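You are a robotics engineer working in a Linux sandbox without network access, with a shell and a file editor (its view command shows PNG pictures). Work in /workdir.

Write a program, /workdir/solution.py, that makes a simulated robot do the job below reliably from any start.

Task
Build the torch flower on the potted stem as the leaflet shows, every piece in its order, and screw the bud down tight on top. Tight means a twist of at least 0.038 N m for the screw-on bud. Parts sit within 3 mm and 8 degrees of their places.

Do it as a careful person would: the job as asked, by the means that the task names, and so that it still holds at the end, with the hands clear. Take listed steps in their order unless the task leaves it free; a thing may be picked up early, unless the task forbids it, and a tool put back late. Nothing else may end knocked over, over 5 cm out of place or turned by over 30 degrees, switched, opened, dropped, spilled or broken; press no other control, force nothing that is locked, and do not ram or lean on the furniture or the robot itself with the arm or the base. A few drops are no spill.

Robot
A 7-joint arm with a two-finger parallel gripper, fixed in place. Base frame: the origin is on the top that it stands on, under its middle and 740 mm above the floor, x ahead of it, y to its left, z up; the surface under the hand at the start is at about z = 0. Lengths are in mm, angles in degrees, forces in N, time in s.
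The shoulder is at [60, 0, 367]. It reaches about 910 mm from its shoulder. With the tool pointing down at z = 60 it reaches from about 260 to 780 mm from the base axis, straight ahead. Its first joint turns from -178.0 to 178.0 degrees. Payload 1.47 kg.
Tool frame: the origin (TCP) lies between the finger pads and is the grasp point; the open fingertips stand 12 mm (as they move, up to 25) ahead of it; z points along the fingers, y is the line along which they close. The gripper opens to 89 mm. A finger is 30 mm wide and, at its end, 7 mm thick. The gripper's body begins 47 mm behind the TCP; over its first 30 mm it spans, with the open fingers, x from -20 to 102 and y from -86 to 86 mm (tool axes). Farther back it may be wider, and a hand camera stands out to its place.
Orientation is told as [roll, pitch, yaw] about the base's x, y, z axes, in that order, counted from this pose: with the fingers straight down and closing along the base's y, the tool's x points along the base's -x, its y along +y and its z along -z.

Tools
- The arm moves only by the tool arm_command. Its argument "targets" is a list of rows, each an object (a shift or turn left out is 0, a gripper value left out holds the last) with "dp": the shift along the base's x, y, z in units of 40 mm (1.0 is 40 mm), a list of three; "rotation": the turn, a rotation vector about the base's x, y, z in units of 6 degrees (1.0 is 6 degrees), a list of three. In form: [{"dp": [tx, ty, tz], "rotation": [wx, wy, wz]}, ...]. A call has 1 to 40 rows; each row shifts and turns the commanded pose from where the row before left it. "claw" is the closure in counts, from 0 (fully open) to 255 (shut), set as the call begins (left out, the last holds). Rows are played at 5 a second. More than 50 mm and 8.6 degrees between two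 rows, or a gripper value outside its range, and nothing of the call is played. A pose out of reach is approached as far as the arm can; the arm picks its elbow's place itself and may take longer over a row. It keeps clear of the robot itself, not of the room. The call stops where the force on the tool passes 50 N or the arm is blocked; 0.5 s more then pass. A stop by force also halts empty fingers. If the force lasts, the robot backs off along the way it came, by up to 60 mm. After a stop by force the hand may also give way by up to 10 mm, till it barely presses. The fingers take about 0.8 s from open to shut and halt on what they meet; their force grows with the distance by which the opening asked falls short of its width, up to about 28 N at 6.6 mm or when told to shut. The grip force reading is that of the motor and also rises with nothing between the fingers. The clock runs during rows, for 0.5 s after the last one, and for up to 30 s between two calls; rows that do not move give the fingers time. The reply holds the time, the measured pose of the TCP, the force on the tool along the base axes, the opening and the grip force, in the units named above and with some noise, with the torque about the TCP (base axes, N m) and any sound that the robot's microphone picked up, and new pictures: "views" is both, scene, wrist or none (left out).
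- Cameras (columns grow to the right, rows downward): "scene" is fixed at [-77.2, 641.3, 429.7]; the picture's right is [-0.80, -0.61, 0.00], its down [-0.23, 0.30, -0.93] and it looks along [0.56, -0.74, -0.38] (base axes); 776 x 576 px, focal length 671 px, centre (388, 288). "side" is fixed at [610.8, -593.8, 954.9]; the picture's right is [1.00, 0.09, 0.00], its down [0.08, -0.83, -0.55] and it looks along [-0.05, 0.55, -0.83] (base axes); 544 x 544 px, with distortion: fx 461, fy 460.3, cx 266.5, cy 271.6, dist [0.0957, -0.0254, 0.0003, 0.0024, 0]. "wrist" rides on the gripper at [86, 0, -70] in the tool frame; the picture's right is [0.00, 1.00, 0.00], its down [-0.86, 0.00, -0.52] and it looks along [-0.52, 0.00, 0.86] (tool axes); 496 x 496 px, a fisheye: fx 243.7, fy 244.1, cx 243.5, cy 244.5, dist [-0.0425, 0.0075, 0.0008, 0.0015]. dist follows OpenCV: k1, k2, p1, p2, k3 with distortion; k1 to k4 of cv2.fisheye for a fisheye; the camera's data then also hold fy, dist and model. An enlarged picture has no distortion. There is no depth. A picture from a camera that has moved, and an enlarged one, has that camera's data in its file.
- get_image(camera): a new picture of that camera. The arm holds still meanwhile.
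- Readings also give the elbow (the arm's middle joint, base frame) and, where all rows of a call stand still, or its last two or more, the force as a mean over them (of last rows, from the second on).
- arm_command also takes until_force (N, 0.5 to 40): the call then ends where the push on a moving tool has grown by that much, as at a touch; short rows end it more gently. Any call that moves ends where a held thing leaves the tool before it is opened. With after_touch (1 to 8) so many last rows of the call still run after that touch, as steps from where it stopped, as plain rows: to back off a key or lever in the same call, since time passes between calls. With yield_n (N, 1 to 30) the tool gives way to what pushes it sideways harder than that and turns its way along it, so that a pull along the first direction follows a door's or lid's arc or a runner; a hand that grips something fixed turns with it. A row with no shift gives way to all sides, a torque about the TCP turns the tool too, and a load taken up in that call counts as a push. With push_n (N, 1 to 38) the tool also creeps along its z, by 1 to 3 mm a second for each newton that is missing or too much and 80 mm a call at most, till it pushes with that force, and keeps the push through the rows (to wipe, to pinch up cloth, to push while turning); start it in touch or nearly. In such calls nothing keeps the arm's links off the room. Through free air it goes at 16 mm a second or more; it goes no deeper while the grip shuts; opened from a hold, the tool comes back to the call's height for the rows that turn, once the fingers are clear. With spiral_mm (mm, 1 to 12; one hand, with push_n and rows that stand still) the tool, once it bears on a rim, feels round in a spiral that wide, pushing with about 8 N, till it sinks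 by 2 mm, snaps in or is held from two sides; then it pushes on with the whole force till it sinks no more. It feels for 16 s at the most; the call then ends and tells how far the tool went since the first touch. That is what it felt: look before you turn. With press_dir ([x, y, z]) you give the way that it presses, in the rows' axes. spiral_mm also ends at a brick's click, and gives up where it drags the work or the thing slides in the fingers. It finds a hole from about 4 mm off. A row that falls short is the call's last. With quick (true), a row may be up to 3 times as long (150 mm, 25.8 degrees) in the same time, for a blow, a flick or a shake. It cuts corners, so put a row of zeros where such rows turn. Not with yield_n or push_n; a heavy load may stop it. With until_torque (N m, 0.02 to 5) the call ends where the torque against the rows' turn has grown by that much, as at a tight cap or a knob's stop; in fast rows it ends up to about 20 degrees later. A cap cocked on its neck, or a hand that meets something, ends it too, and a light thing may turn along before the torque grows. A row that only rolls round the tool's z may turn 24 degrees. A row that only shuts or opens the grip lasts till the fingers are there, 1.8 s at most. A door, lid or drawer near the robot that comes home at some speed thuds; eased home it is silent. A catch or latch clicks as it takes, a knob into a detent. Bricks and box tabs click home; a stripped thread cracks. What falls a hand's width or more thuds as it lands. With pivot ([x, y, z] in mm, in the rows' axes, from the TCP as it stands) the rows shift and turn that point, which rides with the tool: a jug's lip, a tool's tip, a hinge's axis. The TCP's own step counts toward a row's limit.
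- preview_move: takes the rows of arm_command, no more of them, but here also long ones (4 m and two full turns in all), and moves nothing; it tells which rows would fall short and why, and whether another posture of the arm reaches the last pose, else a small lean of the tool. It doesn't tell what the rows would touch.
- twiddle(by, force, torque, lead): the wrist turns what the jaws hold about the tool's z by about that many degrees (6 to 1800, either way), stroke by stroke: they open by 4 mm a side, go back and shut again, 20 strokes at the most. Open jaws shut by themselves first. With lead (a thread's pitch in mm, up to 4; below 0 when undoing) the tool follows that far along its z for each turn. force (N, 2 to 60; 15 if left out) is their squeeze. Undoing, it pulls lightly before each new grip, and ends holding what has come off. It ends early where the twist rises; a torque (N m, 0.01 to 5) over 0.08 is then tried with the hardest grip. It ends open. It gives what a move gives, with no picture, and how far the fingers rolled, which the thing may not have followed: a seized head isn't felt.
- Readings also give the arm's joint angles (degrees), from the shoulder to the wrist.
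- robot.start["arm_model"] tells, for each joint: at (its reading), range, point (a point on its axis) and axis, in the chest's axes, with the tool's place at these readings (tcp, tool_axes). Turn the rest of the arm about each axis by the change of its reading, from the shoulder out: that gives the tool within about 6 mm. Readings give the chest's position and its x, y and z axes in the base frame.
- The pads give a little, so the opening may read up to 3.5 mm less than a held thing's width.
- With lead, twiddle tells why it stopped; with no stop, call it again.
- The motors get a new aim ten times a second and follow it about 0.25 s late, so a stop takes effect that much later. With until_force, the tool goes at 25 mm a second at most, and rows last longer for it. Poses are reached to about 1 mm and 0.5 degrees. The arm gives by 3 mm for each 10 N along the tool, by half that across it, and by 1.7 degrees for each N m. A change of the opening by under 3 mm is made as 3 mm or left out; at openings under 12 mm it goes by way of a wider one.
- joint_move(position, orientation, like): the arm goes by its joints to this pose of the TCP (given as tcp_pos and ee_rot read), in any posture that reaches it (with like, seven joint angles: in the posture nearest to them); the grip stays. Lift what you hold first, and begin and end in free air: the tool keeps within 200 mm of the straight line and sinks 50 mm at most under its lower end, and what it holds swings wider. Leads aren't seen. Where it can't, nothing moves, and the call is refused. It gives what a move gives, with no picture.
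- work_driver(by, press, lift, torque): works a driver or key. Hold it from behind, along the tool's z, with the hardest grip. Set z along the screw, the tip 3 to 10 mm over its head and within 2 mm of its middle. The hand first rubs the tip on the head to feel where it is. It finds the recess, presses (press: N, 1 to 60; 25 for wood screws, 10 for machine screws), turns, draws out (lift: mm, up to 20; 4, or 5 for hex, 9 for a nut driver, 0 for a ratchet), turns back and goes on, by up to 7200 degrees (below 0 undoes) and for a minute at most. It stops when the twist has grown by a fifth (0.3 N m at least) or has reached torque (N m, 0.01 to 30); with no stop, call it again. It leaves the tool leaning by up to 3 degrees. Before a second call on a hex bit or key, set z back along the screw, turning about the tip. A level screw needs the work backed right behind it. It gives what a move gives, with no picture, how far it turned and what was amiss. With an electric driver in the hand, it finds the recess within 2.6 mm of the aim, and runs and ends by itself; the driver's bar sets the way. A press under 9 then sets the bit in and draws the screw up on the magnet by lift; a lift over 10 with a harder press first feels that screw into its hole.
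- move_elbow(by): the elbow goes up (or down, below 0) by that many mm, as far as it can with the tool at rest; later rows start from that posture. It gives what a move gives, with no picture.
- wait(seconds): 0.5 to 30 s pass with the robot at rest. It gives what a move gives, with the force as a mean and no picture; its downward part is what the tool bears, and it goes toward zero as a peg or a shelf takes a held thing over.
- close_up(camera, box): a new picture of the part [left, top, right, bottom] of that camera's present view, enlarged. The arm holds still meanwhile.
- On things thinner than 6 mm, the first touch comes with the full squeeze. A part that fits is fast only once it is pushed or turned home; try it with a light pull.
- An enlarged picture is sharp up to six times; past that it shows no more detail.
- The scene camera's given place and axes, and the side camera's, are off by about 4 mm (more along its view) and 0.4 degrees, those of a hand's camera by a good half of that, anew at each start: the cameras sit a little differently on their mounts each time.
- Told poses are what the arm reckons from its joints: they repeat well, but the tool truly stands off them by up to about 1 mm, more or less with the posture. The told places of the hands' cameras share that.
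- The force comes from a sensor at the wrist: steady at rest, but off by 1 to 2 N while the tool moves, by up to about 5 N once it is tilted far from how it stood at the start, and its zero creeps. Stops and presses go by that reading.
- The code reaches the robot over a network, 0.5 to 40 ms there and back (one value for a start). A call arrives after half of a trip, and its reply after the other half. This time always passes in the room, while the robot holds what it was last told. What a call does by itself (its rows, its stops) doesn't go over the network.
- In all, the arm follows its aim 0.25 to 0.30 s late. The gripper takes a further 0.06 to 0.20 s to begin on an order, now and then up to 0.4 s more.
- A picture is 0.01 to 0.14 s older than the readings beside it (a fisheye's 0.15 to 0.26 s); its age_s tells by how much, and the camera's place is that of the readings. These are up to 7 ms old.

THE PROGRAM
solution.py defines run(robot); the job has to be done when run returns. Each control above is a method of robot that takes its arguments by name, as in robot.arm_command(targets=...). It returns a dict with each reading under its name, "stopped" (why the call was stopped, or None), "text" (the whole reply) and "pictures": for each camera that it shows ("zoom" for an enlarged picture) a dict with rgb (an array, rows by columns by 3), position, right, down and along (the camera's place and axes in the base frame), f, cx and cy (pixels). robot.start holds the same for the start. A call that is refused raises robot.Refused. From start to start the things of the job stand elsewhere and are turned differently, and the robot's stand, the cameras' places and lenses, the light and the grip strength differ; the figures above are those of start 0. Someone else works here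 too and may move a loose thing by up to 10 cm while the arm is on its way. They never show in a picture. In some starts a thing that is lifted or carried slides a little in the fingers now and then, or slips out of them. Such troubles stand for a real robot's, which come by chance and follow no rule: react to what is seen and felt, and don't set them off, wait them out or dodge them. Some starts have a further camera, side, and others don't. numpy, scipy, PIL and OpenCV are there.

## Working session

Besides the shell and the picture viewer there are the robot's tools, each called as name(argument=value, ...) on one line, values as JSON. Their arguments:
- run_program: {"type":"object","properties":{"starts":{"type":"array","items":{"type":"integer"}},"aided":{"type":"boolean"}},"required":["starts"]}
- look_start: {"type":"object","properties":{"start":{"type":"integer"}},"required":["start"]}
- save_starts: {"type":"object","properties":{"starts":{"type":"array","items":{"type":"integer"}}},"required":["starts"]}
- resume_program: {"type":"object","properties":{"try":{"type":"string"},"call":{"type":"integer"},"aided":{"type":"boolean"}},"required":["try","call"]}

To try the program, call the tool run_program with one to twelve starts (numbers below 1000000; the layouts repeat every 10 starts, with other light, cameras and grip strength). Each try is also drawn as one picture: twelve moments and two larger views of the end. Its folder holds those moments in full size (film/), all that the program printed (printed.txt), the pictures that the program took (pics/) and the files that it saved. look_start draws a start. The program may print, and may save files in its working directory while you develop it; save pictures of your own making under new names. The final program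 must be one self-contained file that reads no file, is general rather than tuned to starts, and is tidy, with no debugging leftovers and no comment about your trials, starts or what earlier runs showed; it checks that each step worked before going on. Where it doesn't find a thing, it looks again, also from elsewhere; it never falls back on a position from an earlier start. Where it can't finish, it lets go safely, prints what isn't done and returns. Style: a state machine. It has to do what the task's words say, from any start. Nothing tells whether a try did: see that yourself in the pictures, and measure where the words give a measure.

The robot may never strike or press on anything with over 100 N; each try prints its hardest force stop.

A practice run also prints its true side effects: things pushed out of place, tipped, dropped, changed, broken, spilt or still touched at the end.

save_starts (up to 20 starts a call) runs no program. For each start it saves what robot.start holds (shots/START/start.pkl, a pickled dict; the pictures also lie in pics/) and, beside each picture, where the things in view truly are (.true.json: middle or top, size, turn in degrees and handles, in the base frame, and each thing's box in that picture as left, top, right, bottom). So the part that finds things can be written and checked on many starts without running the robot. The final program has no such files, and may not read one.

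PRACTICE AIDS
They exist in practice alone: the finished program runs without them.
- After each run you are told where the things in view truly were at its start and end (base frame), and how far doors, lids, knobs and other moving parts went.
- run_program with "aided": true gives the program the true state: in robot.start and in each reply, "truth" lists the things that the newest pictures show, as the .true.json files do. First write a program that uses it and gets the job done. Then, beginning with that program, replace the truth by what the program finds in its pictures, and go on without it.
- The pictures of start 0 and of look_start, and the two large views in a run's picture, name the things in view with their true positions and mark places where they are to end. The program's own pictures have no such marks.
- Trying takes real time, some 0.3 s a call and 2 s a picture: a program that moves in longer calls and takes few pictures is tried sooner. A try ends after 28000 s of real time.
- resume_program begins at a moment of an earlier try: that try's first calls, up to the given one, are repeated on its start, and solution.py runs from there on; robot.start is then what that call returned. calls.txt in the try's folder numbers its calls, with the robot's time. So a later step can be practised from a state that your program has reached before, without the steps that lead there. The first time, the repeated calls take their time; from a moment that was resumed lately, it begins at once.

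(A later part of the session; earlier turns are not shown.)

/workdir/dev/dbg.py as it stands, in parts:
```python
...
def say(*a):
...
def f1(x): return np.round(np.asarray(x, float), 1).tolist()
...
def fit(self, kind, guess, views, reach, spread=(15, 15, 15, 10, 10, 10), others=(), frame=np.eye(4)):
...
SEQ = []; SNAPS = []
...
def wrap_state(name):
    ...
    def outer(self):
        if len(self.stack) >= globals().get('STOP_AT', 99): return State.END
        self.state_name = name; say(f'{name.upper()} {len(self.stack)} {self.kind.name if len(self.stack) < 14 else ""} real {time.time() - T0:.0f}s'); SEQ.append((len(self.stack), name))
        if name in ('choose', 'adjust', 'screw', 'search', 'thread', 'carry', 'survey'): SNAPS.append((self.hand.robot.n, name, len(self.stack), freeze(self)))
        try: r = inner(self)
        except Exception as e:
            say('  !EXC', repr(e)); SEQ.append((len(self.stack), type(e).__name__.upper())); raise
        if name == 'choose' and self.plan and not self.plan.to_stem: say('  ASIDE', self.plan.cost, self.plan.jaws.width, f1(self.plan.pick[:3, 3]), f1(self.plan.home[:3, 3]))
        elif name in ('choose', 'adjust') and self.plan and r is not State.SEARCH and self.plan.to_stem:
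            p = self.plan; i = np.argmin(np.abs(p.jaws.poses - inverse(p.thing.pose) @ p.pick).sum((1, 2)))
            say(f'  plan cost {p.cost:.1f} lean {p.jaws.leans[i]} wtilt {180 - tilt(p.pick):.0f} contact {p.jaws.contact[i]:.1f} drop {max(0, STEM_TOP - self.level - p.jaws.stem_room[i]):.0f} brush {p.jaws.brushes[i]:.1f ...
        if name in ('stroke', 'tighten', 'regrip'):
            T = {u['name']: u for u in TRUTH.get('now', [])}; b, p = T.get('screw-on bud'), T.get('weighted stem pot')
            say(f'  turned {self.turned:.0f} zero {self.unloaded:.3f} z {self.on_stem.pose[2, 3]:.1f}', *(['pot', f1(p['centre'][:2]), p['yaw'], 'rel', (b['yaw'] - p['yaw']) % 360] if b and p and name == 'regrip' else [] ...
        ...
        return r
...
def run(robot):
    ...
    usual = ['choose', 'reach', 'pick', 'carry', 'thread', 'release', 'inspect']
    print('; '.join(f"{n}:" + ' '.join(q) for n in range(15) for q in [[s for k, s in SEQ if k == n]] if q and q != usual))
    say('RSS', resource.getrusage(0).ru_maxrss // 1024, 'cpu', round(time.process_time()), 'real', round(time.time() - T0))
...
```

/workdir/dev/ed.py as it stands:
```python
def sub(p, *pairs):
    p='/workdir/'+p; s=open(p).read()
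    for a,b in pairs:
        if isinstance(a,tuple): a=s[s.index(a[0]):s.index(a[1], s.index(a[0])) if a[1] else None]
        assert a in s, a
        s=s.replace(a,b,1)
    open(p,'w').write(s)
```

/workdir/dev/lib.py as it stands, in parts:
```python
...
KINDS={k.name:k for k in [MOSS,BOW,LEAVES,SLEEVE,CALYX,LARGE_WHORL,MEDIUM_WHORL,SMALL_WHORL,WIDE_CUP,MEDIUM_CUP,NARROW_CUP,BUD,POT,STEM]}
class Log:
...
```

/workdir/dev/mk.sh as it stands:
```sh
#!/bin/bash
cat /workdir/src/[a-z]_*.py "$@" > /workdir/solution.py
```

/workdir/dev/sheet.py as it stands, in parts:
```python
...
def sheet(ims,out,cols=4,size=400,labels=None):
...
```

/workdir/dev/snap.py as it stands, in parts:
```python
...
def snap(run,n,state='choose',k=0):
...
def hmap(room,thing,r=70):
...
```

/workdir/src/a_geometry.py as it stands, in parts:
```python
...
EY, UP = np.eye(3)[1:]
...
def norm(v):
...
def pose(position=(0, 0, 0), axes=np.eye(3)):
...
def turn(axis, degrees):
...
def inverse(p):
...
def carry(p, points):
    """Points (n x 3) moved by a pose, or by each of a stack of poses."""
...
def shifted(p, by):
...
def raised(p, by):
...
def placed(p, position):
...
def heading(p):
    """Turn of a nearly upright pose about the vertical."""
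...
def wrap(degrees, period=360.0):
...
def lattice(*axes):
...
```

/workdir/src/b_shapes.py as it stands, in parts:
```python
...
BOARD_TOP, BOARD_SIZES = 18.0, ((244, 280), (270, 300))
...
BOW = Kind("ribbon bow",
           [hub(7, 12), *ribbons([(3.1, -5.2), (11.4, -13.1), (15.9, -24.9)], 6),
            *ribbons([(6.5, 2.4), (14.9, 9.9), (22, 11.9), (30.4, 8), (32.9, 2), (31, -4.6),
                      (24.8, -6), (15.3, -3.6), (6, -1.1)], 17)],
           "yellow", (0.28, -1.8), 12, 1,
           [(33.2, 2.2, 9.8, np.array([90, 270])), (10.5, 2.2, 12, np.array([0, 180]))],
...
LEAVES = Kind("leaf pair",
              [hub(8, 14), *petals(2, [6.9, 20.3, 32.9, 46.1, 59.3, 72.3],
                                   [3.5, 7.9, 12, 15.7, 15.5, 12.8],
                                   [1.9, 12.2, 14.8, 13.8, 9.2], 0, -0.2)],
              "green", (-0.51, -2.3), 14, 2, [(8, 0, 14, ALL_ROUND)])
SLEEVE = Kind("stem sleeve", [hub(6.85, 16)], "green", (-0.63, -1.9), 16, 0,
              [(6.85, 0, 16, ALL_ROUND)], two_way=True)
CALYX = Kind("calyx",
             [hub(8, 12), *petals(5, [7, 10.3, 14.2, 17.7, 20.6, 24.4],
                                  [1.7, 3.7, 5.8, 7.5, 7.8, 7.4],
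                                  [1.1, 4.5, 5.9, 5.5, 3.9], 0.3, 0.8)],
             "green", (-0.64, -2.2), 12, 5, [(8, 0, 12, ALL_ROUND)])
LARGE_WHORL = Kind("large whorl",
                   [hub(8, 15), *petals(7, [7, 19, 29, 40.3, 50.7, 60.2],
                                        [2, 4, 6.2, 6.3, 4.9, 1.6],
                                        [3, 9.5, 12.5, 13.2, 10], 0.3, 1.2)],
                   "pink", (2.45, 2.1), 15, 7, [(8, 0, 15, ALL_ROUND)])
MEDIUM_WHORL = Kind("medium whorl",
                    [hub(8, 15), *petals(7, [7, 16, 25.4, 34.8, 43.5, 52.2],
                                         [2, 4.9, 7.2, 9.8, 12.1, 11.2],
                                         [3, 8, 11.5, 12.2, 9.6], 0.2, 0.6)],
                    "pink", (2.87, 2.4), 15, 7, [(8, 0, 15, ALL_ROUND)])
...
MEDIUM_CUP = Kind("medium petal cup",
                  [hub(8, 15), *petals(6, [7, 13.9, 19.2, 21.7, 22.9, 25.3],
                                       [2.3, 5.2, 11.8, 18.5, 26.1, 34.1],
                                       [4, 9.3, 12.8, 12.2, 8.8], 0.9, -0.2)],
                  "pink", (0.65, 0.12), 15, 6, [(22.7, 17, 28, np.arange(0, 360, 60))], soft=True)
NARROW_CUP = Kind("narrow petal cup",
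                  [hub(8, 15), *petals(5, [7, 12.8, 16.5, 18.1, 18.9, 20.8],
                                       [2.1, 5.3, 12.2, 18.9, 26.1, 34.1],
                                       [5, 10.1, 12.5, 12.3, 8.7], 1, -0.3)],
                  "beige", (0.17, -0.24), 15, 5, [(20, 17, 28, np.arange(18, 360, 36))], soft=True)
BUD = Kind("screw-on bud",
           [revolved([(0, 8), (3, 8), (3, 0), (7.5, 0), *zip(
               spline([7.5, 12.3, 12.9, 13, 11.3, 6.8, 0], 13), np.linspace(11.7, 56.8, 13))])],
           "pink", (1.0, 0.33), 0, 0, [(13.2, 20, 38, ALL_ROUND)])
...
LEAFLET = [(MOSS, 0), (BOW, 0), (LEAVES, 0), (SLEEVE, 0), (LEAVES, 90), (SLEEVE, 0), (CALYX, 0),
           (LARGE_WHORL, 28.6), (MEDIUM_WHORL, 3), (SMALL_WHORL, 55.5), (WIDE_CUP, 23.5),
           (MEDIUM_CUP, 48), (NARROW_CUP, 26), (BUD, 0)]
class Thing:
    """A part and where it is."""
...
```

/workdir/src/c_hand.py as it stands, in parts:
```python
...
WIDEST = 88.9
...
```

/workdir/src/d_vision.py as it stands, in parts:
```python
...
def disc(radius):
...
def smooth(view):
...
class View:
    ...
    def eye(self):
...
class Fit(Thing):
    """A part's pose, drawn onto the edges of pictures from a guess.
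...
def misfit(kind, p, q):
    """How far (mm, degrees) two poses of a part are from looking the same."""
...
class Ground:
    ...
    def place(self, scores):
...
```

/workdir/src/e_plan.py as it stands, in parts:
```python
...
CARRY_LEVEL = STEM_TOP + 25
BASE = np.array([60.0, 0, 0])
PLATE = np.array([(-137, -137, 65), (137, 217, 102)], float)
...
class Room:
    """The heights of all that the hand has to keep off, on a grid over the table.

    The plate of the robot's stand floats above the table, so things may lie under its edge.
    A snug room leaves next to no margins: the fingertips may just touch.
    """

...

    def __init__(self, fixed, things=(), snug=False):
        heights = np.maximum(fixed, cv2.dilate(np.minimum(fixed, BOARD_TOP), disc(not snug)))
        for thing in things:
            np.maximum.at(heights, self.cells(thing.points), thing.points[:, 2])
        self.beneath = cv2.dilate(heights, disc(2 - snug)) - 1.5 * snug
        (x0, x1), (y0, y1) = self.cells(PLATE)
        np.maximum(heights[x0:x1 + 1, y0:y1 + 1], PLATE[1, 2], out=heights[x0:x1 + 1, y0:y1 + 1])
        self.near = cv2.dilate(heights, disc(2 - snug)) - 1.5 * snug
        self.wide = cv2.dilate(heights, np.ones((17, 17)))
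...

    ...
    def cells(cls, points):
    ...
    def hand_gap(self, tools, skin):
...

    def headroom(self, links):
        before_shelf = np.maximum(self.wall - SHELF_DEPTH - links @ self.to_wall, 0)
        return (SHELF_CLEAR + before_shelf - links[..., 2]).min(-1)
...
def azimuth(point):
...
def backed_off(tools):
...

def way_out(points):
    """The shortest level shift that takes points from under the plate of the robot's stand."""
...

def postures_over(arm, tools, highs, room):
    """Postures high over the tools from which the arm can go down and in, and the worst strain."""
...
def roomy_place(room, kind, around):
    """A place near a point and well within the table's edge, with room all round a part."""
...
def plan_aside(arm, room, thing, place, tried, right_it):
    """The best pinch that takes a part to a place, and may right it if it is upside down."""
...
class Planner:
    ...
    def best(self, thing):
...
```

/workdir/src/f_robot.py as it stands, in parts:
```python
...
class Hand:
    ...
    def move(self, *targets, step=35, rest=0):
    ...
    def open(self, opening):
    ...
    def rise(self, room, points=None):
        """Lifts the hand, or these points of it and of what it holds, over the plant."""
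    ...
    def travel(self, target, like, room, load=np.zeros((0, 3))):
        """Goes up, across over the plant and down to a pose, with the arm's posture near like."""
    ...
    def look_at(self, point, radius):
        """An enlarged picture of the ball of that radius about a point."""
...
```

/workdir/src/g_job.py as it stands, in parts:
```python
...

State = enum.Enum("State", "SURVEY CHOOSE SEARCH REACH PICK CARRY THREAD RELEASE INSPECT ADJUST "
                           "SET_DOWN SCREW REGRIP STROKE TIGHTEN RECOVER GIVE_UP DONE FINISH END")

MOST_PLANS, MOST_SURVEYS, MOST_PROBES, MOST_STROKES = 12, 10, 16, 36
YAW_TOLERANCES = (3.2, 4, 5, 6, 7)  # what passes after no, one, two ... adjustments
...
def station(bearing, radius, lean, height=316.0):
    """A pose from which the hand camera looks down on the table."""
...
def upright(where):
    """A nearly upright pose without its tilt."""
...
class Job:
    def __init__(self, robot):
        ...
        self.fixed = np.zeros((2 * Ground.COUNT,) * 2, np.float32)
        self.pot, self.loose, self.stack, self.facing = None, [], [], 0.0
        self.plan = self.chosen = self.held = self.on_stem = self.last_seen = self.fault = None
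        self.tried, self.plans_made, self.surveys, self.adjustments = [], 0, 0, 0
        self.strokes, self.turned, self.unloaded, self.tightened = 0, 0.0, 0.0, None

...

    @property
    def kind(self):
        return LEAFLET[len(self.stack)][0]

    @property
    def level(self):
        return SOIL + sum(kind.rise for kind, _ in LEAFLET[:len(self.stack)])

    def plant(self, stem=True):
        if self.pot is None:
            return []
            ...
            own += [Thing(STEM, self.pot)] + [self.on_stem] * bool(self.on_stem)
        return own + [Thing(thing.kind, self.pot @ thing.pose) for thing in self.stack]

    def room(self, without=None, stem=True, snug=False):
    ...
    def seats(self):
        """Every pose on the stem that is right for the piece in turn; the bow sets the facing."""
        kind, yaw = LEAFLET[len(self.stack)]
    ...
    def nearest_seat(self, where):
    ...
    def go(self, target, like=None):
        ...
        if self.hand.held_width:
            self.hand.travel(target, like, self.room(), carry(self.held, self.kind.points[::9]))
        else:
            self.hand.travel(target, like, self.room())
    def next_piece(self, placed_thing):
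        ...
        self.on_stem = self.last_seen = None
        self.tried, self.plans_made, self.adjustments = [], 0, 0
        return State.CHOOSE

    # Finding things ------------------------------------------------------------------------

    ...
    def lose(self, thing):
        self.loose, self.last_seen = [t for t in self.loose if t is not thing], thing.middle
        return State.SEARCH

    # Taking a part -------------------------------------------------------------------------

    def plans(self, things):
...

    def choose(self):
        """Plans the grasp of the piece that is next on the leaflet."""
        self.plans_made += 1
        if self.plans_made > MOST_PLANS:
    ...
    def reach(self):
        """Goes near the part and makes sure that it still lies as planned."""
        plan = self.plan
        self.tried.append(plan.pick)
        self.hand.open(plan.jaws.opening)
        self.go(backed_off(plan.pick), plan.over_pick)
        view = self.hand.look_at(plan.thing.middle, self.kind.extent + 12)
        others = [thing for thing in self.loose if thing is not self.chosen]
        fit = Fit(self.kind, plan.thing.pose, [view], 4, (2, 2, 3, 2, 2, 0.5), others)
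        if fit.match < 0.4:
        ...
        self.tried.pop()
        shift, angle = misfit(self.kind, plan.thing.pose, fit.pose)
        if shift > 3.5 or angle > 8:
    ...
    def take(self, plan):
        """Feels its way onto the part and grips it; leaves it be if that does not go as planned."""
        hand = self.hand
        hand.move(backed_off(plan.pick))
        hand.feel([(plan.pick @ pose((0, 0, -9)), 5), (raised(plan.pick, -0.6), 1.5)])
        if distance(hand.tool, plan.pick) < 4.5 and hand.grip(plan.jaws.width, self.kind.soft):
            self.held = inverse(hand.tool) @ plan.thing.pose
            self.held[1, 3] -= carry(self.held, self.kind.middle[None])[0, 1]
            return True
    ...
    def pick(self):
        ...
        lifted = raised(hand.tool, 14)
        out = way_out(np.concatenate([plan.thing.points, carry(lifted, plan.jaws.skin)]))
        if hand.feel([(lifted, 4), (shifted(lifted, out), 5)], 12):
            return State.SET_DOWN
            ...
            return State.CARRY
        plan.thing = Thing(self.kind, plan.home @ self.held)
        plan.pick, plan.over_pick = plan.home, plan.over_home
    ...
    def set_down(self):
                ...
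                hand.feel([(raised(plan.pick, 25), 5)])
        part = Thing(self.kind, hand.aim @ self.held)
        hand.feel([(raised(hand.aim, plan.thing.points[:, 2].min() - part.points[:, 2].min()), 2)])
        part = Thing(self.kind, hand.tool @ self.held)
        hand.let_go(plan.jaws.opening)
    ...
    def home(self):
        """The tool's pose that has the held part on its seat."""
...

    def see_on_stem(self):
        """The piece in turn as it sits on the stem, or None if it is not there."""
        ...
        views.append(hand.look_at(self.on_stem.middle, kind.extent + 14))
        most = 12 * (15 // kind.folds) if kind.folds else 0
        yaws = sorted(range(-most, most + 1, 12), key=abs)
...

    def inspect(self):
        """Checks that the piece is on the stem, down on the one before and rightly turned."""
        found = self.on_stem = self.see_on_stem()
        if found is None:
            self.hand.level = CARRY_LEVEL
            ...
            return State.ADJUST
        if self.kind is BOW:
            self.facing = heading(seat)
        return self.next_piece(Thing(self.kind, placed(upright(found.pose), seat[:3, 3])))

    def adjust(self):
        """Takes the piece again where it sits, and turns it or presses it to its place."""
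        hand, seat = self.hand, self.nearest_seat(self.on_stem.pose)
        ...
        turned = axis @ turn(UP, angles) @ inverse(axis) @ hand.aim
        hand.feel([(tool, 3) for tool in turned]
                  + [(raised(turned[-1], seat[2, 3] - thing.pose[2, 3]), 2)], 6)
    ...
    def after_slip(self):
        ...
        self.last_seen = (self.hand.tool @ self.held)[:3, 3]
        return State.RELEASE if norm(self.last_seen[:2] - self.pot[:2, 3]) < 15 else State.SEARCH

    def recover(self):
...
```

```bash
cd /workdir && cat > /tmp/e.py <<'EOF'
exec(open('/workdir/dev/ed.py').read())
sub('src/g_job.py',
('self.pot, self.loose, self.stack, self.facing = None, [], [], 0.0', 'self.pot, self.loose, self.stack = None, [], []'),
('''    def plant(self, stem=True):
''', '''    @property
    def facing(self):
        """The bow's heading, from which the turns of the later pieces count."""
        return next((heading(thing.pose) for thing in self.stack if thing.kind is BOW), 0.0)

    def plant(self, stem=True):
'''),
('''Every pose on the stem that is right for the piece in turn; the bow sets the facing.''',
 '''Every pose on the stem that is right for the piece in turn.'''),
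(('    def see_on_stem(self):', '        most = 12 *'), '''    def look_at_stem(self):
        """Two pictures of the piece in turn on the stem, from either side."""
        hand, middle, radius = self.hand, self.on_stem.middle, self.kind.extent + 14
        hand.level = CARRY_LEVEL + 35 * (self.kind is BUD)
        hand.rise(self.room())
        hand.open(WIDEST)
        over = station(azimuth(middle), norm((middle - BASE)[:2]) - 25, 15, hand.level + 28)
        self.go(shifted(over, 55 * over[:3, 1]))
        first = hand.look_at(middle, radius)
        hand.move(shifted(over, -55 * over[:3, 1]), rest=1)
        return [first, hand.look_at(middle, radius)]

    def see_on_stem(self, views):
        """The piece in turn as it sits on the stem, or None if it is not there."""
        kind, seat = self.kind, self.on_stem.pose
'''),
('''    def inspect(self):
''', '''    def see_bow(self, views):
        """Measures the bow anew while it still shows: the pieces put on it may turn it along."""
        if BOW in [thing.kind for thing in self.stack[-2:]]:
            before = self.pot @ self.stack[1].pose
            bow = Fit(BOW, before, views, 4, (0.5, 0.5, 12, 0.8, 0.8, 0.5), self.plant()[4:])
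            if bow.match > 0.6:
                seen = placed(upright(bow.pose), before[:3, 3])
                self.stack[1] = Thing(BOW, inverse(self.pot) @ seen)

    def inspect(self):
'''),
('''        found = self.on_stem = self.see_on_stem()
''', '''        views = self.look_at_stem()
        found = self.on_stem = self.see_on_stem(views)
'''),
('''            return State.SEARCH
        seat = self.nearest_seat(found.pose)
''', '''            return State.SEARCH
        self.see_bow(views)
        seat = self.nearest_seat(found.pose)
'''),
('''        if self.kind is BOW:
            self.facing = heading(seat)
''', ''),
('''"""Takes the piece again where it sits, and turns it or presses it to its place."""''',
 '''"""Takes the piece again, turns it clear of the one below and presses it to its place."""'''),
('for tool in turned]', 'for tool in raised(turned, 2.5)]'))
sub('src/g_job.py', ('''            bow = Fit(BOW, before, views, 4, (0.5, 0.5, 12, 0.8, 0.8, 0.5), self.plant()[4:])
''', '''            over_it = [Thing(thing.kind, self.pot @ thing.pose) for thing in self.stack[2:]]
            bow = Fit(BOW, before, views, 4, (0.5, 0.5, 12, 0.8, 0.8, 0.5), over_it + [self.on_stem])
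'''))
EOF
python /tmp/e.py; python - <<'EOF'
exec(open('/workdir/dev/ed.py').read())
sub('src/g_job.py',(('    def see_bow(self, views):','    def inspect('),'''    def see_bow(self, views):
        """Measures the bow anew while it still shows: the pieces put on it may turn it along."""
        pieces = self.pieces + [self.on_stem]
        for i in range(len(self.stack))[-2:]:
            if pieces[i].kind is BOW:
                before = pieces[i].pose
                bow = Fit(BOW, before, views, 4, (0.5, 0.5, 12, 0.8, 0.8, 0.5), pieces[i + 1:])
                if bow.match > 0.6:
                    self.stack[i].pose = inverse(self.pot) @ placed(upright(bow.pose), before[:3, 3])

'''),
('''    def plant(self, stem=True):
''','''    @property
    def pieces(self):
        return [Thing(thing.kind, self.pot @ thing.pose) for thing in self.stack]

    def plant(self, stem=True):
'''),
('return own + [Thing(thing.kind, self.pot @ thing.pose) for thing in self.stack]','return own + self.pieces'))
sub('src/g_job.py',(('    def see_bow(self, views):','    def inspect('),'''    def see_bow(self, views):
        """Measures the bow anew while it still shows: the pieces put on it may turn it along."""
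        pieces = self.pieces + [self.on_stem]
        for i, piece in enumerate(pieces[:-1]):
            if piece.kind is BOW and len(pieces[i + 1:]) < 3:
                bow = Fit(BOW, piece.pose, views, 4, (0.5, 0.5, 12, 0.8, 0.8, 0.5), pieces[i + 1:])
                if bow.match > 0.6:
                    self.stack[i].pose = placed(upright(bow.pose), self.stack[i].pose[:3, 3])

'''))
EOF
awk 'length>100{print FILENAME":"FNR": "$0}' src/*.py; grep -n "self.pot = \|self.pot, " src/g_job.py; cat dev/res.py; python - <<'EOF'
exec(open('/workdir/dev/lib.py').read())
a=station(20,400,15,290); b=station(20,400,15,CARRY_LEVEL+28); print(abs(a-b).max())
EOF
```

```text
62:        self.pot, self.loose, self.stack = None, [], []
112:        seat = raised(self.pot, level) @ turn(UP, self.facing + yaw)
197:            self.pot = pose((*best.pose[:2, 3], 0))
210:        self.pot = calibrate(hand.lens, self.pot, sightings)
211:        tops = [Fit(stem_above(210), self.pot, [view], 1.5, upright_fit(0.3)) for view in stems]
382:        stem = find_stem(stem_above(max(self.level + 2, 210)), self.pot, views)
385:        self.pot = pose((*stem.pose[:2, 3], 0))
544:        self.on_stem, self.pot, hand.aim = bud, placed(self.pot, (*bud.pose[:2, 3], 0)), hand.tool
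# usage: res.py run state nstack [occurrence] [stop_at] [extra files...]  -> builds solution.py that resumes there
import sys,glob,pickle,base64,os
d=sorted(glob.glob(f'/workdir/runs/{sys.argv[1]}*'))[-1]
S=[s for s in pickle.load(open(d+'/snaps.pkl','rb')) if s[1]==sys.argv[2] and s[2]==int(sys.argv[3])]
s=S[int(sys.argv[4]) if len(sys.argv)>4 else 0]
open('/workdir/dev/_res.py','w').write(f"RESUME = ({s[0]}, {s[1]!r}, {base64.b64encode(s[3])!r})\nSTOP_AT = {sys.argv[5] if len(sys.argv)>5 else 99}\n")
os.system('bash /workdir/dev/mk.sh /workdir/dev/dbg.py /workdir/dev/_res.py '+' '.join(sys.argv[6:]))
print('try',os.path.basename(d),'call',s[0],len(S),'occurrences',len(s[3]))
0.0
```

```bash
cd /workdir && python - <<'EOF'
exec(open('/workdir/dev/ed.py').read())
sub('src/g_job.py',(('        pieces = self.pieces + [self.on_stem]','                if bow.match'),'''        for i, piece in enumerate(self.pieces):
            over_it = self.pieces[i + 1:] + [self.on_stem]
            if piece.kind is BOW and len(over_it) < 3:
                bow = Fit(BOW, piece.pose, views, 4, (0.5, 0.5, 12, 0.8, 0.8, 0.5), over_it)
'''))
EOF
cat > dev/t58.py <<'EOF'
exec(open('/workdir/dev/lib.py').read())
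for r in sorted(sum([glob.glob(f'/workdir/runs/{a}*/log.pkl') for a in sys.argv[1:]],[])):
    L=Log(r.split('/')[-2]); best={}
    for i,f in enumerate(L.fits):
        k=tuple(f['views'])
        if f['state']=='inspect' and (k not in best or f['match']>best[k]['match']): best[k]=f
    last={f['n']:f for f in best.values()}
    if not all(n in last for n in (1,2,3)): continue
    out=[]
    for k,f in best.items():
        if f['n'] not in (1,2,3) or f['match']<0.5: continue
        V=[L[j] for j in k]; T=[u for u in V[-1].truth or [] if 'bow' in u['name']]
        over=[Thing(KINDS[last[m]['kind']],last[m]['pose']) for m in range(2,f['n'])]+[Thing(KINDS[f['kind']],f['pose'])]
        p=placed(upright(last[1]['pose']),last[1]['guess'][:3,3])
        b=Fit(BOW,p,V,4,(0.5,0.5,12,0.8,0.8,0.5),over) if f['n']>1 else None
        m,y=(b.match,heading(b.pose)) if b else (f['match'],heading(f['pose']))
        out.append(f"{f['n']}:{m:.2f}/{wrap(y-(T[0]['yaw'] if T else heading(p)),180):+.1f}"+('' if T else '?'))
    print(r.split('/')[-2][4:],*out); smooth.cache_clear()
EOF
python dev/t58.py 029 030 031 033 034 035 044
```

```text
start65 1:0.85/+0.6 2:0.93/+0.8 3:0.88/+0.7
start66 1:0.84/+0.3 2:0.89/+0.1 3:0.92/+0.1
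start67 1:0.83/+0.1 2:0.82/-0.1 3:0.87/+0.1 3:0.85/-0.0
start60 1:0.83/+0.1 2:0.91/-0.2 3:0.86/+0.1
start69 1:0.86/-0.0 2:0.77/-0.3 3:0.93/-0.0
start76 1:0.79/-0.3 2:0.89/-0.5 3:0.84/+0.2
start77 1:0.85/-0.4 2:0.81/-0.1 3:0.85/-0.1
start78 1:0.86/-0.2 2:0.93/+0.1 3:0.93/-0.1
start86 1:0.83/+0.3 2:0.91/+0.4 3:0.87/+0.4
start87 1:0.83/+0.1 2:0.76/+0.3 3:0.79/+0.3
start89 1:0.88/-0.3 2:0.86/+0.5 3:0.95/+0.3
start80 1:0.84/+0.3 2:0.89/+0.3 3:0.91/+0.2
start81 1:0.82/-0.3 2:0.73/+0.5 3:0.88/+0.5 3:0.86/+0.5
start82 1:0.84/+0.2 2:0.90/+0.0 3:0.94/+0.0
start83 1:0.85/+0.5 2:0.74/+0.6 3:0.83/+0.7
start84 1:0.80/+0.1 2:0.90/-0.2 3:0.84/+0.1
start85 1:0.85/-0.1 2:0.92/+0.1 3:0.91/+0.1
start88 1:0.82/-0.4 2:0.87/-0.0 3:0.91/-0.2
start91 1:0.83/-0.3 2:0.75/-0.1 2:0.81/+0.3 3:0.83/+0.6
start108 1:0.81/+0.0? 2:0.89/+0.2? 2:0.78/-5.3? 3:0.88/-5.0?
start109 1:0.84/+0.0? 2:0.84/-0.2? 3:0.90/-0.3?
start110 1:0.84/+0.0? 2:0.94/-0.3? 3:0.92/-0.1?
start111 1:0.83/+0.0? 2:0.75/-1.1? 2:0.88/-0.8? 3:0.95/-1.1?
```

```bash
cd /workdir && python dev/res.py 044_start108 adjust 2 0 4
```

```text
try 044_start108 call 218 1 occurrences 42604
```

resume_program(try="044_start108", call=218, aided=true)

```text
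start 108: the program ran to its end; ended at 359 s after 81 calls; force stops 0; side effects: none; picture: runs/045_start108/film.png
truly, at the start (base frame, mm): weighted stem pot middle [417.0, 282.0, 118.0], turned 7.0 degrees; moss disc middle [55.0, 235.0, 23.0], turned 0.0 degrees; ribbon bow middle [257.0, 329.0, 14.0], turned -37.0 degrees; leaf pair middle [75.0, 440.0, 26.0], turned 0.0 degrees; stem sleeve middle [189.0, 417.0, 26.0], turned 148.0 degrees; leaf pair middle [75.0, 375.0, 26.0], turned 0.0 degrees; stem sleeve middle [258.0, 239.0, 8.0], turned 101.0 degrees; calyx middle [137.0, 305.0, 24.0], turned 0.0 degrees; large whorl middle [726.0, 418.0, 26.0], turned 0.0 degrees; medium whorl middle [509.0, 405.0, 18.0], turned 7.0 degrees; small whorl middle [735.0, 285.0, 29.0], turned 0.0 degrees; wide petal cup middle [625.0, 310.0, 35.0], turned 0.0 degrees; medium petal cup middle [575.0, 234.0, 35.0], turned -81.0 degrees; narrow petal cup middle [717.0, 165.0, 16.0], turned -8.0 degrees; screw-on bud middle [267.0, 414.0, 12.0], turned -123.0 degrees; greenery board middle [115.0, 335.0, 13.0], turned 0.0 degrees
truly, at the end (base frame, mm): weighted stem pot middle [415.0, 279.0, 118.0], turned 8.0 degrees; moss disc middle [416.0, 279.0, 47.0], turned -39.0 degrees; ribbon bow middle [415.0, 277.0, 57.0], turned 153.0 degrees; leaf pair middle [416.0, 279.0, 71.0], turned 152.0 degrees; stem sleeve middle [415.0, 279.0, 85.0], turned -4.0 degrees; leaf pair middle [75.0, 375.0, 26.0], turned 0.0 degrees; stem sleeve middle [258.0, 239.0, 8.0], turned 101.0 degrees; calyx middle [137.0, 305.0, 24.0], turned 0.0 degrees; large whorl middle [726.0, 418.0, 26.0], turned 0.0 degrees; medium whorl middle [509.0, 405.0, 18.0],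 turned 7.0 degrees; small whorl middle [735.0, 285.0, 29.0], turned 0.0 degrees; wide petal cup middle [625.0, 310.0, 35.0], turned 0.0 degrees; medium petal cup middle [575.0, 234.0, 35.0], turned -81.0 degrees; narrow petal cup middle [717.0, 165.0, 16.0], turned -8.0 degrees; screw-on bud middle [267.0, 414.0, 12.0], turned -123.0 degrees; greenery board middle [115.0, 335.0, 13.0], turned 0.0 degrees
2:adjust release inspect
```

```bash
cd /workdir && cat > dev/t59.py <<'EOF'
# synthetic layouts: scramble the parts of a surveyed start, then plan all pieces in order
exec(open('/workdir/dev/snap.py').read())
from scipy.spatial import cKDTree
LOG=open('/dev/null','w')
RUNS=['042_start100','042_start101','042_start102','042_start103','043_start104','043_start105','043_start106','043_start107','044_start108','044_start109']
def scramble(seed):
    rng=np.random.default_rng(seed); job=snap(RUNS[seed%10],0); job.state_name='x'
    base=Room(job.fixed,job.plant()); floor=job.fixed
    for i in rng.permutation(len(job.loose)):
        t=job.loose[i]
        if rng.random()<0.35: continue
        rest=np.concatenate([u.points for u in job.loose+job.plant() if u is not t]); tree=cKDTree(rest[:,:2])
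        lying=t.kind in(BUD,) or (t.kind is SLEEVE and rng.random()<0.25) or (t.kind is NARROW_CUP and rng.random()<0.1)
        R=turn(EY,84 if t.kind is BUD else 90 if t.kind is SLEEVE else 68) if lying else np.eye(4)
        for _ in range(300):
            p=pose((*(t.middle[:2]+rng.normal(0,70,2)),0))@turn(UP,rng.uniform(0,360))@R@pose(-t.kind.middle)
            P=carry(p,t.kind.points); h=floor[Room.cells(P)]; m=p[:3,3]
            if h.max()>BOARD_TOP or tree.query(P[::7,:2])[0].min()<GAP or norm((m-BASE)[:2])>800 or base.wall-(P@base.to_wall).min()>760: continue
            if ((P>PLATE[0]-(-10,-10,99))&(P<PLATE[1]-(10,10,0))).all(1).any(): continue
            z=(h-P[:,2]).max(); touch=P[h-P[:,2]>z-0.7]
            if h.min()!=h.max() and (lying or floor[Room.cells(m)]!=h[(h-P[:,2]).argmax()]): continue
            job.loose[i]=Thing(t.kind,raised(p,z)); break
    return job,rng
GAP=4
def play(seed,stop=None):
    job,rng=scramble(seed); out=[]
    for n in range(14):
        if n==stop: return job
        things=[t for t in job.loose if t.kind is job.kind]; level=None
        for level,plans in enumerate(job.plans(things)):
            if any(plans): break
        else: level=None
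        if level is None: out.append(f'{n}:FAIL'); job.loose.remove(things[0]); seat=job.seats()[0]
        else:
            k=np.argmin([p.cost if p else 1e9 for p in plans]); p=plans[k]; job.loose.remove(things[k])
            if level or p.cost>22: out.append(f'{n}:L{level}/{p.cost:.0f}')
            seat=job.nearest_seat(p.home@inverse(p.pick)@p.thing.pose) if p.to_stem else job.seats()[0]
        job.stack.append(Thing(job.kind,inverse(job.pot)@seat))
    return out
if __name__=='__main__' and len(sys.argv)>2:
    for seed in range(int(sys.argv[1]),int(sys.argv[2])):
        t0=time.time(); out=play(seed); print(seed,*out,end=' | ',flush=True)
EOF
(OMP_NUM_THREADS=1 OPENBLAS_NUM_THREADS=1 timeout 560 python dev/t59.py 0 30 > /tmp/s1.txt 2>&1 &) ; OMP_NUM_THREADS=1 OPENBLAS_NUM_THREADS=1 timeout 560 python dev/t59.py 30 60 > /tmp/s2.txt 2>&1; sleep 5; tail -c 1500 /tmp/s1.txt; echo; tail -c 1500 /tmp/s2.txt
```

```text
0 13:L1/4 | 1 | 2 6:L2/17 | 3 | 4 13:FAIL | 5 | 6 13:FAIL | 7 1:L2/12 | 8 1:L1/3 | 9 5:L2/17 | 10 | 11 | 12 | 13 | 14 | 15 | 16 13:L1/5 | 17 | 18 | 19 | 20 13:L1/3 | 21 0:FAIL | 22 1:L1/8 | 23 5:L2/9 | 24 5:L1/3 | 25 | 26 13:L1/4 | 27 1:L1/3 | 28 0:L2/14 | 29 | 
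30 13:L1/3 | 31 | 32 0:L2/16 | 33 | 34 | 35 | 36 13:L1/5 | 37 | 38 0:L2/17 | 39 1:L1/10 | 40 | 41 | 42 0:L2/16 | 43 | 44 | 45 | 46 13:L1/4 | 47 10:L1/4 | 48 | 49 | 50 | 51 | 52 1:FAIL | 53 | 54 | 55 | 56 13:L3/8 | 57 | 58 0:L1/12 | 59 | 
```

```bash
cd /workdir && cat > dev/t60.py <<'EOF'
import sys; A=sys.argv[1:]; sys.argv=sys.argv[:1]
exec(open('/workdir/dev/t59.py').read())
ims=[];lab=[]
for a in A:
    seed,n=map(int,a.split(':')); job=play(seed,n); t=[t for t in job.loose if t.kind is job.kind][0]
    ims.append(np.ascontiguousarray(hmap(job.room(t),t))); lab.append(f'{a} {t.kind.name} {f1(t.middle)} pot {norm((t.middle-job.pot[:3,3])[:2]):.0f}')
sheet(ims,'/workdir/v/a.png',4,300,lab)
EOF
python dev/t60.py 4:13 6:13 21:0 52:1
```

```text
(no output)
```

View /workdir/v/a.png

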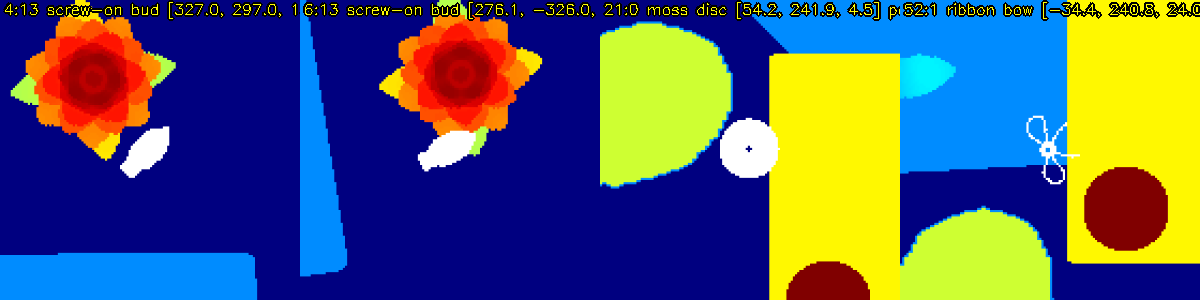

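```bash
cd /workdir && cp -r src /tmp/src_before_clear && cat > /tmp/e.py <<'EOF'
exec(open('/workdir/dev/ed.py').read())
sub('src/e_plan.py',
('''    The plate of the robot's stand floats above the table, so things may lie under its edge.
    A snug room leaves next to no margins: the fingertips may just touch.
''', '''    The plate of the robot's stand and the flower float above the table, so things may lie under
    them.  A snug room leaves next to no margins: the fingertips may just touch.
'''),
(('        heights = np.maximum(fixed, cv2.dilate(', '        (x0, x1), (y0, y1)'), '''        heights = np.maximum(fixed, cv2.dilate(np.minimum(fixed, BOARD_TOP), disc(not snug)))
        points = np.concatenate([np.zeros((0, 3))] + [thing.points for thing in things])
        low = points[points[:, 2] < PLATE[0, 2] + 3]
        np.maximum.at(heights, self.cells(low), low[:, 2])
        self.beneath = cv2.dilate(heights, disc(2 - snug)) - 1.5 * snug
        np.maximum.at(heights, self.cells(points), points[:, 2])
'''),
('''    def headroom(self, links):
''', '''    def way_out(self, points):
        """The shortest level shift after which nothing hangs over any of the points."""
        shifts = lattice(np.arange(-90, 91, 5), np.arange(-90, 91, 5), [0])
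        shifts = shifts[norm(shifts).argsort()]
        return next((by for by in shifts if self.gap(points + by, self.near) > 0), shifts[0])

    def headroom(self, links):
'''),
(('def way_out(points):', 'def postures_over('), ''))
sub('src/g_job.py',
('''"SURVEY CHOOSE SEARCH REACH PICK CARRY THREAD RELEASE INSPECT ADJUST "
                           "SET_DOWN SCREW REGRIP STROKE TIGHTEN RECOVER GIVE_UP DONE FINISH END")''',
 '''"SURVEY SEARCH CLEAR CHOOSE REACH PICK SET_DOWN CARRY THREAD RELEASE "
                           "INSPECT ADJUST SCREW REGRIP STROKE TIGHTEN RECOVER GIVE_UP DONE "
                           "FINISH END")'''),
('MOST_PLANS, MOST_SURVEYS, MOST_PROBES, MOST_STROKES = 12, 10, 16, 36', 'MOST_PLANS, MOST_SURVEYS, MOST_CLEARINGS, MOST_PROBES, MOST_STROKES = 12, 10, 6, 16, 36'),
('        self.tried, self.plans_made, self.surveys, self.adjustments = [], 0, 0, 0\n',
 '        self.tried, self.plans_made, self.adjustments = [], 0, 0\n        self.surveys = self.clearings_left = 0\n'),
('''            self.hand.travel(target, like, self.room(), carry(self.held, self.kind.points[::9]))
''', '''            load = carry(self.held, self.plan.thing.kind.points[::9])
            self.hand.travel(target, like, self.room(), load)
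'''),
('''        self.tried, self.plans_made, self.adjustments = [], 0, 0
        return State.CHOOSE
''', '''        self.tried, self.plans_made, self.adjustments = [], 0, 0
        self.clearings_left = MOST_CLEARINGS if self.kind in (LEAVES, LARGE_WHORL) else 0
        return State.CHOOSE
'''),
('''    def choose(self):
        """Plans the grasp of the piece that is next on the leaflet."""
''', '''    def shut_in(self, thing):
        """Tells whether the flower, as it grows, will hang over a part or bar the way to it."""
        gap = norm((thing.points - self.pot[:3, 3])[:, :2]).min() - LEAVES.radius
        later = copy.copy(self)
        later.stack, later.loose = list(self.stack), []
        while thing.kind in [kind for kind, _ in LEAFLET[len(later.stack) + 1:]]:
            later.stack.append(Thing(later.kind, inverse(self.pot) @ later.seats()[0]))
        if gap > 70 or later.stack == self.stack:
            return False
        return gap < 8 or not any(next(later.plans([thing])))

    def clear(self):
        """Before a wide piece goes on, plans to move a part that lies too near the pot."""
        self.clearings_left -= 1
        for thing in filter(self.shut_in, self.loose):
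            room = self.room(thing)
            place = roomy_place(room, thing.kind, self.pot[:3, 3])
            plan = plan_aside(self.hand.arm, room, thing, place, self.tried, True)
            if plan:
                self.plan, self.chosen = plan, thing
                return State.REACH
        self.clearings_left = 0
        return State.CHOOSE

    def choose(self):
        """Plans the grasp of the piece that is next on the leaflet."""
        if self.clearings_left:
            return State.CLEAR
'''),
('''        plan = self.plan
        self.tried.append(plan.pick)
''', '''        plan, kind = self.plan, self.chosen.kind
        self.tried.append(plan.pick)
'''),
('look_at(plan.thing.middle, self.kind.extent + 12)', 'look_at(plan.thing.middle, kind.extent + 12)'),
('Fit(self.kind, plan.thing.pose, [view], 4,', 'Fit(kind, plan.thing.pose, [view], 4,'),
('misfit(self.kind, plan.thing.pose, fit.pose)', 'misfit(kind, plan.thing.pose, fit.pose)'),
('''        hand = self.hand
        hand.move(backed_off(plan.pick))
''', '''        hand, kind = self.hand, plan.thing.kind
        hand.move(backed_off(plan.pick))
'''),
('plan.jaws.width, self.kind.soft)', 'plan.jaws.width, kind.soft)'),
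('carry(self.held, self.kind.middle[None])[0, 1]', 'carry(self.held, kind.middle[None])[0, 1]'),
('''        out = way_out(np.concatenate([plan.thing.points, carry(lifted, plan.jaws.skin)]))
''', '''        points = np.concatenate([plan.thing.points, carry(lifted, plan.jaws.skin)])
        out = Room(0 * self.fixed, self.pieces).way_out(points + UP)
'''),
('plan.thing = Thing(self.kind, plan.home @ self.held)', 'plan.thing = Thing(self.chosen.kind, plan.home @ self.held)'),
('part = Thing(self.kind, hand.aim @ self.held)', 'part = Thing(plan.thing.kind, hand.aim @ self.held)'),
('part = Thing(self.kind, hand.tool @ self.held)', 'part = Thing(plan.thing.kind, hand.tool @ self.held)'),
('''        return State.RELEASE if norm(self.last_seen[:2] - self.pot[:2, 3]) < 15 else State.SEARCH
''', '''        over_stem = self.plan.to_stem and norm(self.last_seen[:2] - self.pot[:2, 3]) < 15
        return State.RELEASE if over_stem else State.SEARCH
'''))
sub('src/g_job.py',
('''        points = np.concatenate([plan.thing.points, carry(lifted, plan.jaws.skin)])
        out = Room(0 * self.fixed, self.pieces).way_out(points + UP)
''', '''        points = carry(lifted, np.r_[carry(self.held, self.chosen.kind.points), plan.jaws.skin])
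        out = Room(0 * self.fixed, self.pieces).way_out(points)
'''))
sub('dev/t59.py',
('''        if n==stop: return job
''','''        job.clearings_left=6*(job.kind in(LEAVES,LARGE_WHORL))
        while job.clearings_left:
            if job.clear() is State.REACH:
                p=job.plan; job.loose.remove(job.chosen); job.loose.append(Thing(p.thing.kind,p.home@inverse(p.pick)@p.thing.pose)); out.append(f'{n}:clr-{p.thing.kind.name.split()[-1]}')
        if n==stop: return job
'''))
sub('dev/dbg.py', ("if name == 'choose' and self.plan and not self.plan.to_stem:", "if name in ('choose', 'clear') and r is State.REACH and not self.plan.to_stem:"),
("and r is not State.SEARCH and self.plan.to_stem", "and r not in (State.SEARCH, State.CLEAR) and self.plan.to_stem"),
("    print('; '.join(f\"{n}:\" + ' '.join(q) for n in range(15) for q in [[s for k, s in SEQ if k == n]] if q and q != usual))",
 "    print('; '.join(f\"{n}:\" + q for n in range(15) for q in [' '.join(s for k, s in SEQ if k == n).replace('choose clear choose', 'choose').replace('choose reach pick carry thread release inspect', '+').replace('regrip stroke ', '').replace('regrip tighten', 'T')] if q and q != '+'))"))
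EOF
python /tmp/e.py; awk 'length>100{print FILENAME":"FNR": "$0}' src/*.py
export OMP_NUM_THREADS=1 OPENBLAS_NUM_THREADS=1; (timeout 570 python dev/t59.py 0 30 > /tmp/s1.txt 2>&1 &) ; timeout 570 python dev/t59.py 30 60 > /tmp/s2.txt 2>&1; sleep 5; tail -c 1500 /tmp/s1.txt; echo; tail -c 1500 /tmp/s2.txt
```

```text
0 2:clr-cup 2:clr-bud | 1 | 2 6:L2/17 | 3 | 4 2:clr-bud | 5 | 6 2:clr-bud | 7 1:L2/12 | 8 1:L1/3 | 9 2:clr-sleeve | 10 2:clr-bud | 11 | 12 2:clr-cup | 13 2:clr-cup | 14 | 15 | 16 2:clr-bud | 17 2:clr-whorl 2:clr-cup | 18 2:clr-whorl | 19 | 20 2:clr-bud | 21 0:FAIL | 22 1:L1/8 2:clr-cup | 23 5:L2/9 | 24 2:clr-whorl 5:L1/3 | 25 | 26 2:clr-bud | 27 1:L1/3 | 28 0:L2/14 | 29 2:clr-cup | 
30 2:clr-bud | 31 | 32 0:L2/16 2:clr-whorl | 33 | 34 | 35 | 36 2:clr-bud | 37 | 38 0:L2/17 2:clr-sleeve | 39 1:L1/10 | 40 | 41 2:clr-sleeve | 42 0:L2/16 | 43 | 44 | 45 2:clr-whorl | 46 2:clr-bud | 47 2:clr-cup | 48 2:clr-cup 2:clr-bud | 49 | 50 | 51 | 52 1:FAIL | 53 2:clr-cup | 54 | 55 | 56 2:clr-bud | 57 | 58 0:L1/12 | 59 | 
```

```bash
cd /workdir && cat dev/x_flip.py | head -30; cat > dev/x_near.py <<'EOF'

# fault injection: before the job, some parts are laid right beside the pot; the bud is left there
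NEAR = [(BUD, 0, 76), (MEDIUM_CUP, 90, 84), (MEDIUM_WHORL, 180, 110), (CALYX, 270, 80)]
_choose, _shut = Job.choose, Job.shut_in
def choose(self):
    while NEAR:
        kind, a, r = NEAR.pop(0); t = next(t for t in self.loose if t.kind is kind); room = self.room(t); plan = None
        for da in (0, 20, -20, 40, -40):
            place = self.pot[:3, 3] + r * turn(UP, azimuth(self.pot[:3, 3]) + 140 + a + da)[:3, 0]
            p = plan_aside(self.hand.arm, room, t, place, [], False)
            if p and room.gap(carry(p.home @ inverse(p.pick), t.points), room.near) > -3 and room.hand_gap(p.home[None], p.jaws.skin)[0] > 0: plan = p; break
        say('  NEAR', kind.name, plan and f1(place))
        if plan: self.plan, self.chosen = plan, t; return State.REACH
    return _choose(self)
Job.choose = choose
Job.shut_in = lambda self, t: t.kind is not BUD and _shut(self, t)
EOF
bash dev/mk.sh dev/dbg.py dev/x_near.py
```

```text
# fault injection: every part is dropped upside down once, and has to be taken for the stem again
ORDER = globals().get('ORDER', [2, 6, 7, 8, 9, 10, 11, 12]); FLIPPED = set()
def _plant(self, stem=True):
    return [] if self.pot is None else [Thing(POT, self.pot)] + [Thing(STEM, self.pot)] * stem
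def _missing(self):
    kinds = [k for k, _ in LEAFLET]
    for t in self.loose: kinds.remove(t.kind)
    return sorted(kinds, key=lambda k: -k.extent)
Job.plant, Job.missing = _plant, _missing
def _next(job):
    n = ORDER.pop(0) if ORDER else 14
    job.stack = [Thing(SLEEVE, pose((0, 0, 45)))] * n; job.tried = []; job.plans_made = job.surveys = 0; job.last_seen = None
    return State.CHOOSE if n < 14 else State.END
_survey = Job.survey
def _s(self):
    r = _survey(self)
    return _next(self) if not self.stack and r is State.CHOOSE else r
Job.survey = _s
def _fail(self, fault):
    say('  FAILED', fault); SEQ.append((len(self.stack), 'FAILED'))
    if self.hand.held_width: self.set_down()
    return _next(self)
Job.fail = _fail
def _carry(self):
    say('  TAKEN AGAIN', self.see_held()); SEQ.append((len(self.stack), 'OK')); self.set_down(); self.search(); return _next(self)
Job.carry = _carry
_plans = Job.plans; _tilt = tilt
def _p(self, things):
    n = len(self.stack); thing = max(things, key=lambda t: _tilt(t.pose))
```

run_program(starts=[113,114], aided=true)

```text
start 113: the program ran to its end; ended at 899 s after 759 calls; force stops 0; side effects: none; picture: runs/046_start113/film.png
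truly, at the start (base frame, mm): weighted stem pot middle [276.0, -383.0, 118.0], turned -162.0 degrees; moss disc middle [226.0, -90.0, 23.0], turned -78.0 degrees; ribbon bow middle [259.0, -240.0, 24.0], turned 154.0 degrees; leaf pair middle [452.0, 20.0, 25.0], turned 51.0 degrees; stem sleeve middle [484.0, -233.0, 8.0], turned 33.0 degrees; leaf pair middle [414.0, -122.0, 26.0], turned 50.0 degrees; stem sleeve middle [347.0, -248.0, 26.0], turned 31.0 degrees; calyx middle [311.0, -157.0, 24.0], turned -78.0 degrees; large whorl middle [418.0, -726.0, 26.0], turned -90.0 degrees; medium whorl middle [423.0, -585.0, 26.0], turned -90.0 degrees; small whorl middle [263.0, -758.0, 29.0], turned -81.0 degrees; wide petal cup middle [320.0, -576.0, 35.0], turned 56.0 degrees; medium petal cup middle [241.0, -582.0, 35.0], turned -87.0 degrees; narrow petal cup middle [129.0, -694.0, 17.0], turned -135.0 degrees; screw-on bud middle [309.0, 23.0, 12.0], turned 123.0 degrees; greenery board middle [336.0, -129.0, 13.0], turned -78.0 degrees
truly, at the end (base frame, mm): weighted stem pot middle [276.0, -383.0, 118.0], turned -162.0 degrees; moss disc middle [275.0, -383.0, 47.0], turned -125.0 degrees; ribbon bow middle [274.0, -384.0, 57.0], turned 120.0 degrees; leaf pair middle [276.0, -383.0, 71.0], turned -60.0 degrees; stem sleeve middle [310.0, -365.0, 110.0], turned -71.0 degrees; leaf pair middle [276.0, -383.0, 102.0], turned -155.0 degrees; stem sleeve middle [276.0, -383.0, 85.0], turned -129.0 degrees; calyx middle [278.0, -384.0, 113.0], turned -34.0 degrees; large whorl middle [418.0, -726.0, 26.0], turned -90.0 degrees; medium whorl middle [128.0, -435.0, 8.0], turned -91.0 degrees; small whorl middle [263.0, -758.0, 29.0], turned -81.0 degrees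; wide petal cup middle [320.0, -576.0, 35.0], turned 56.0 degrees; medium petal cup middle [448.0, -322.0, 17.0], turned -39.0 degrees; narrow petal cup middle [129.0, -694.0, 17.0], turned -135.0 degrees; screw-on bud middle [309.0, 23.0, 12.0], turned 123.0 degrees; greenery board middle [336.0, -129.0, 13.0], turned -78.0 degrees
Not done: calyx, large whorl, medium whorl, small whorl, wide petal cup, medium petal cup, narrow petal cup, screw-on bud. Stopped at the calyx: it does not sit right on the stem.
0:survey reach pick set_down search reach pick set_down search choose reach search choose search survey +; 2:choose clear reach pick set_down search choose clear reach pick set_down search +; 6:+ adjust inspect adjust inspect adjust inspect adjust inspect give_up finish

start 114: the program ran to its end; ended at 1474 s after 1037 calls; force stops 0; side effects: none; picture: runs/046_start114/film.png
truly, at the start (base frame, mm): weighted stem pot middle [393.0, 348.0, 118.0], turned 89.0 degrees; moss disc middle [46.0, 238.0, 23.0], turned 0.0 degrees; ribbon bow middle [209.0, 182.0, 15.0], turned 61.0 degrees; leaf pair middle [129.0, 497.0, 11.0], turned -147.0 degrees; stem sleeve middle [256.0, 472.0, 8.0], turned 85.0 degrees; leaf pair middle [-30.0, 438.0, 11.0], turned 108.0 degrees; stem sleeve middle [210.0, 316.0, 26.0], turned -58.0 degrees; calyx middle [128.0, 308.0, 24.0], turned 0.0 degrees; large whorl middle [726.0, 418.0, 26.0], turned 0.0 degrees; medium whorl middle [536.0, 424.0, 26.0], turned 91.0 degrees; small whorl middle [735.0, 285.0, 29.0], turned 0.0 degrees; wide petal cup middle [642.0, 319.0, 35.0], turned -179.0 degrees; medium petal cup middle [582.0, 240.0, 35.0], turned 25.0 degrees; narrow petal cup middle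 [670.0, 166.0, 17.0], turned 175.0 degrees; screw-on bud middle [253.0, 284.0, 13.0], turned 51.0 degrees; greenery board middle [105.0, 338.0, 13.0], turned 0.0 degrees
truly, at the end (base frame, mm): weighted stem pot middle [396.0, 355.0, 118.0], turned 70.0 degrees; moss disc middle [395.0, 355.0, 46.0], turned -113.0 degrees; ribbon bow middle [393.0, 356.0, 57.0], turned 87.0 degrees; leaf pair middle [396.0, 355.0, 71.0], turned -93.0 degrees; stem sleeve middle [396.0, 356.0, 85.0], turned 33.0 degrees; leaf pair middle [396.0, 355.0, 101.0], turned -3.0 degrees; stem sleeve middle [396.0, 356.0, 114.0], turned 132.0 degrees; calyx middle [398.0, 356.0, 128.0], turned 11.0 degrees; large whorl middle [398.0, 358.0, 142.0], turned 61.0 degrees; medium whorl middle [396.0, 358.0, 157.0], turned 87.0 degrees; small whorl middle [397.0, 355.0, 176.0], turned 21.0 degrees; wide petal cup middle [396.0, 356.0, 196.0], turned 47.0 degrees; medium petal cup middle [396.0, 355.0, 212.0], turned 11.0 degrees; narrow petal cup middle [396.0, 356.0, 227.0], turned 110.0 degrees; screw-on bud middle [396.0, 355.0, 254.0], turned 130.0 degrees; greenery board middle [105.0, 338.0, 13.0], turned 0.0 degrees
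The flower is built; the bud was tightened with 0.105 N m.
0:survey reach pick set_down search reach pick set_down search +; 2:choose clear reach pick set_down search choose clear reach pick set_down search +; 3:+ adjust release inspect; 4:+ adjust release inspect; 6:+ adjust release inspect; 7:choose reach pick carry SLIPPED search +; 12:+ adjust release inspect; 13:choose reach search choose reach pick set_down search + screw T T T inspect done finish
```

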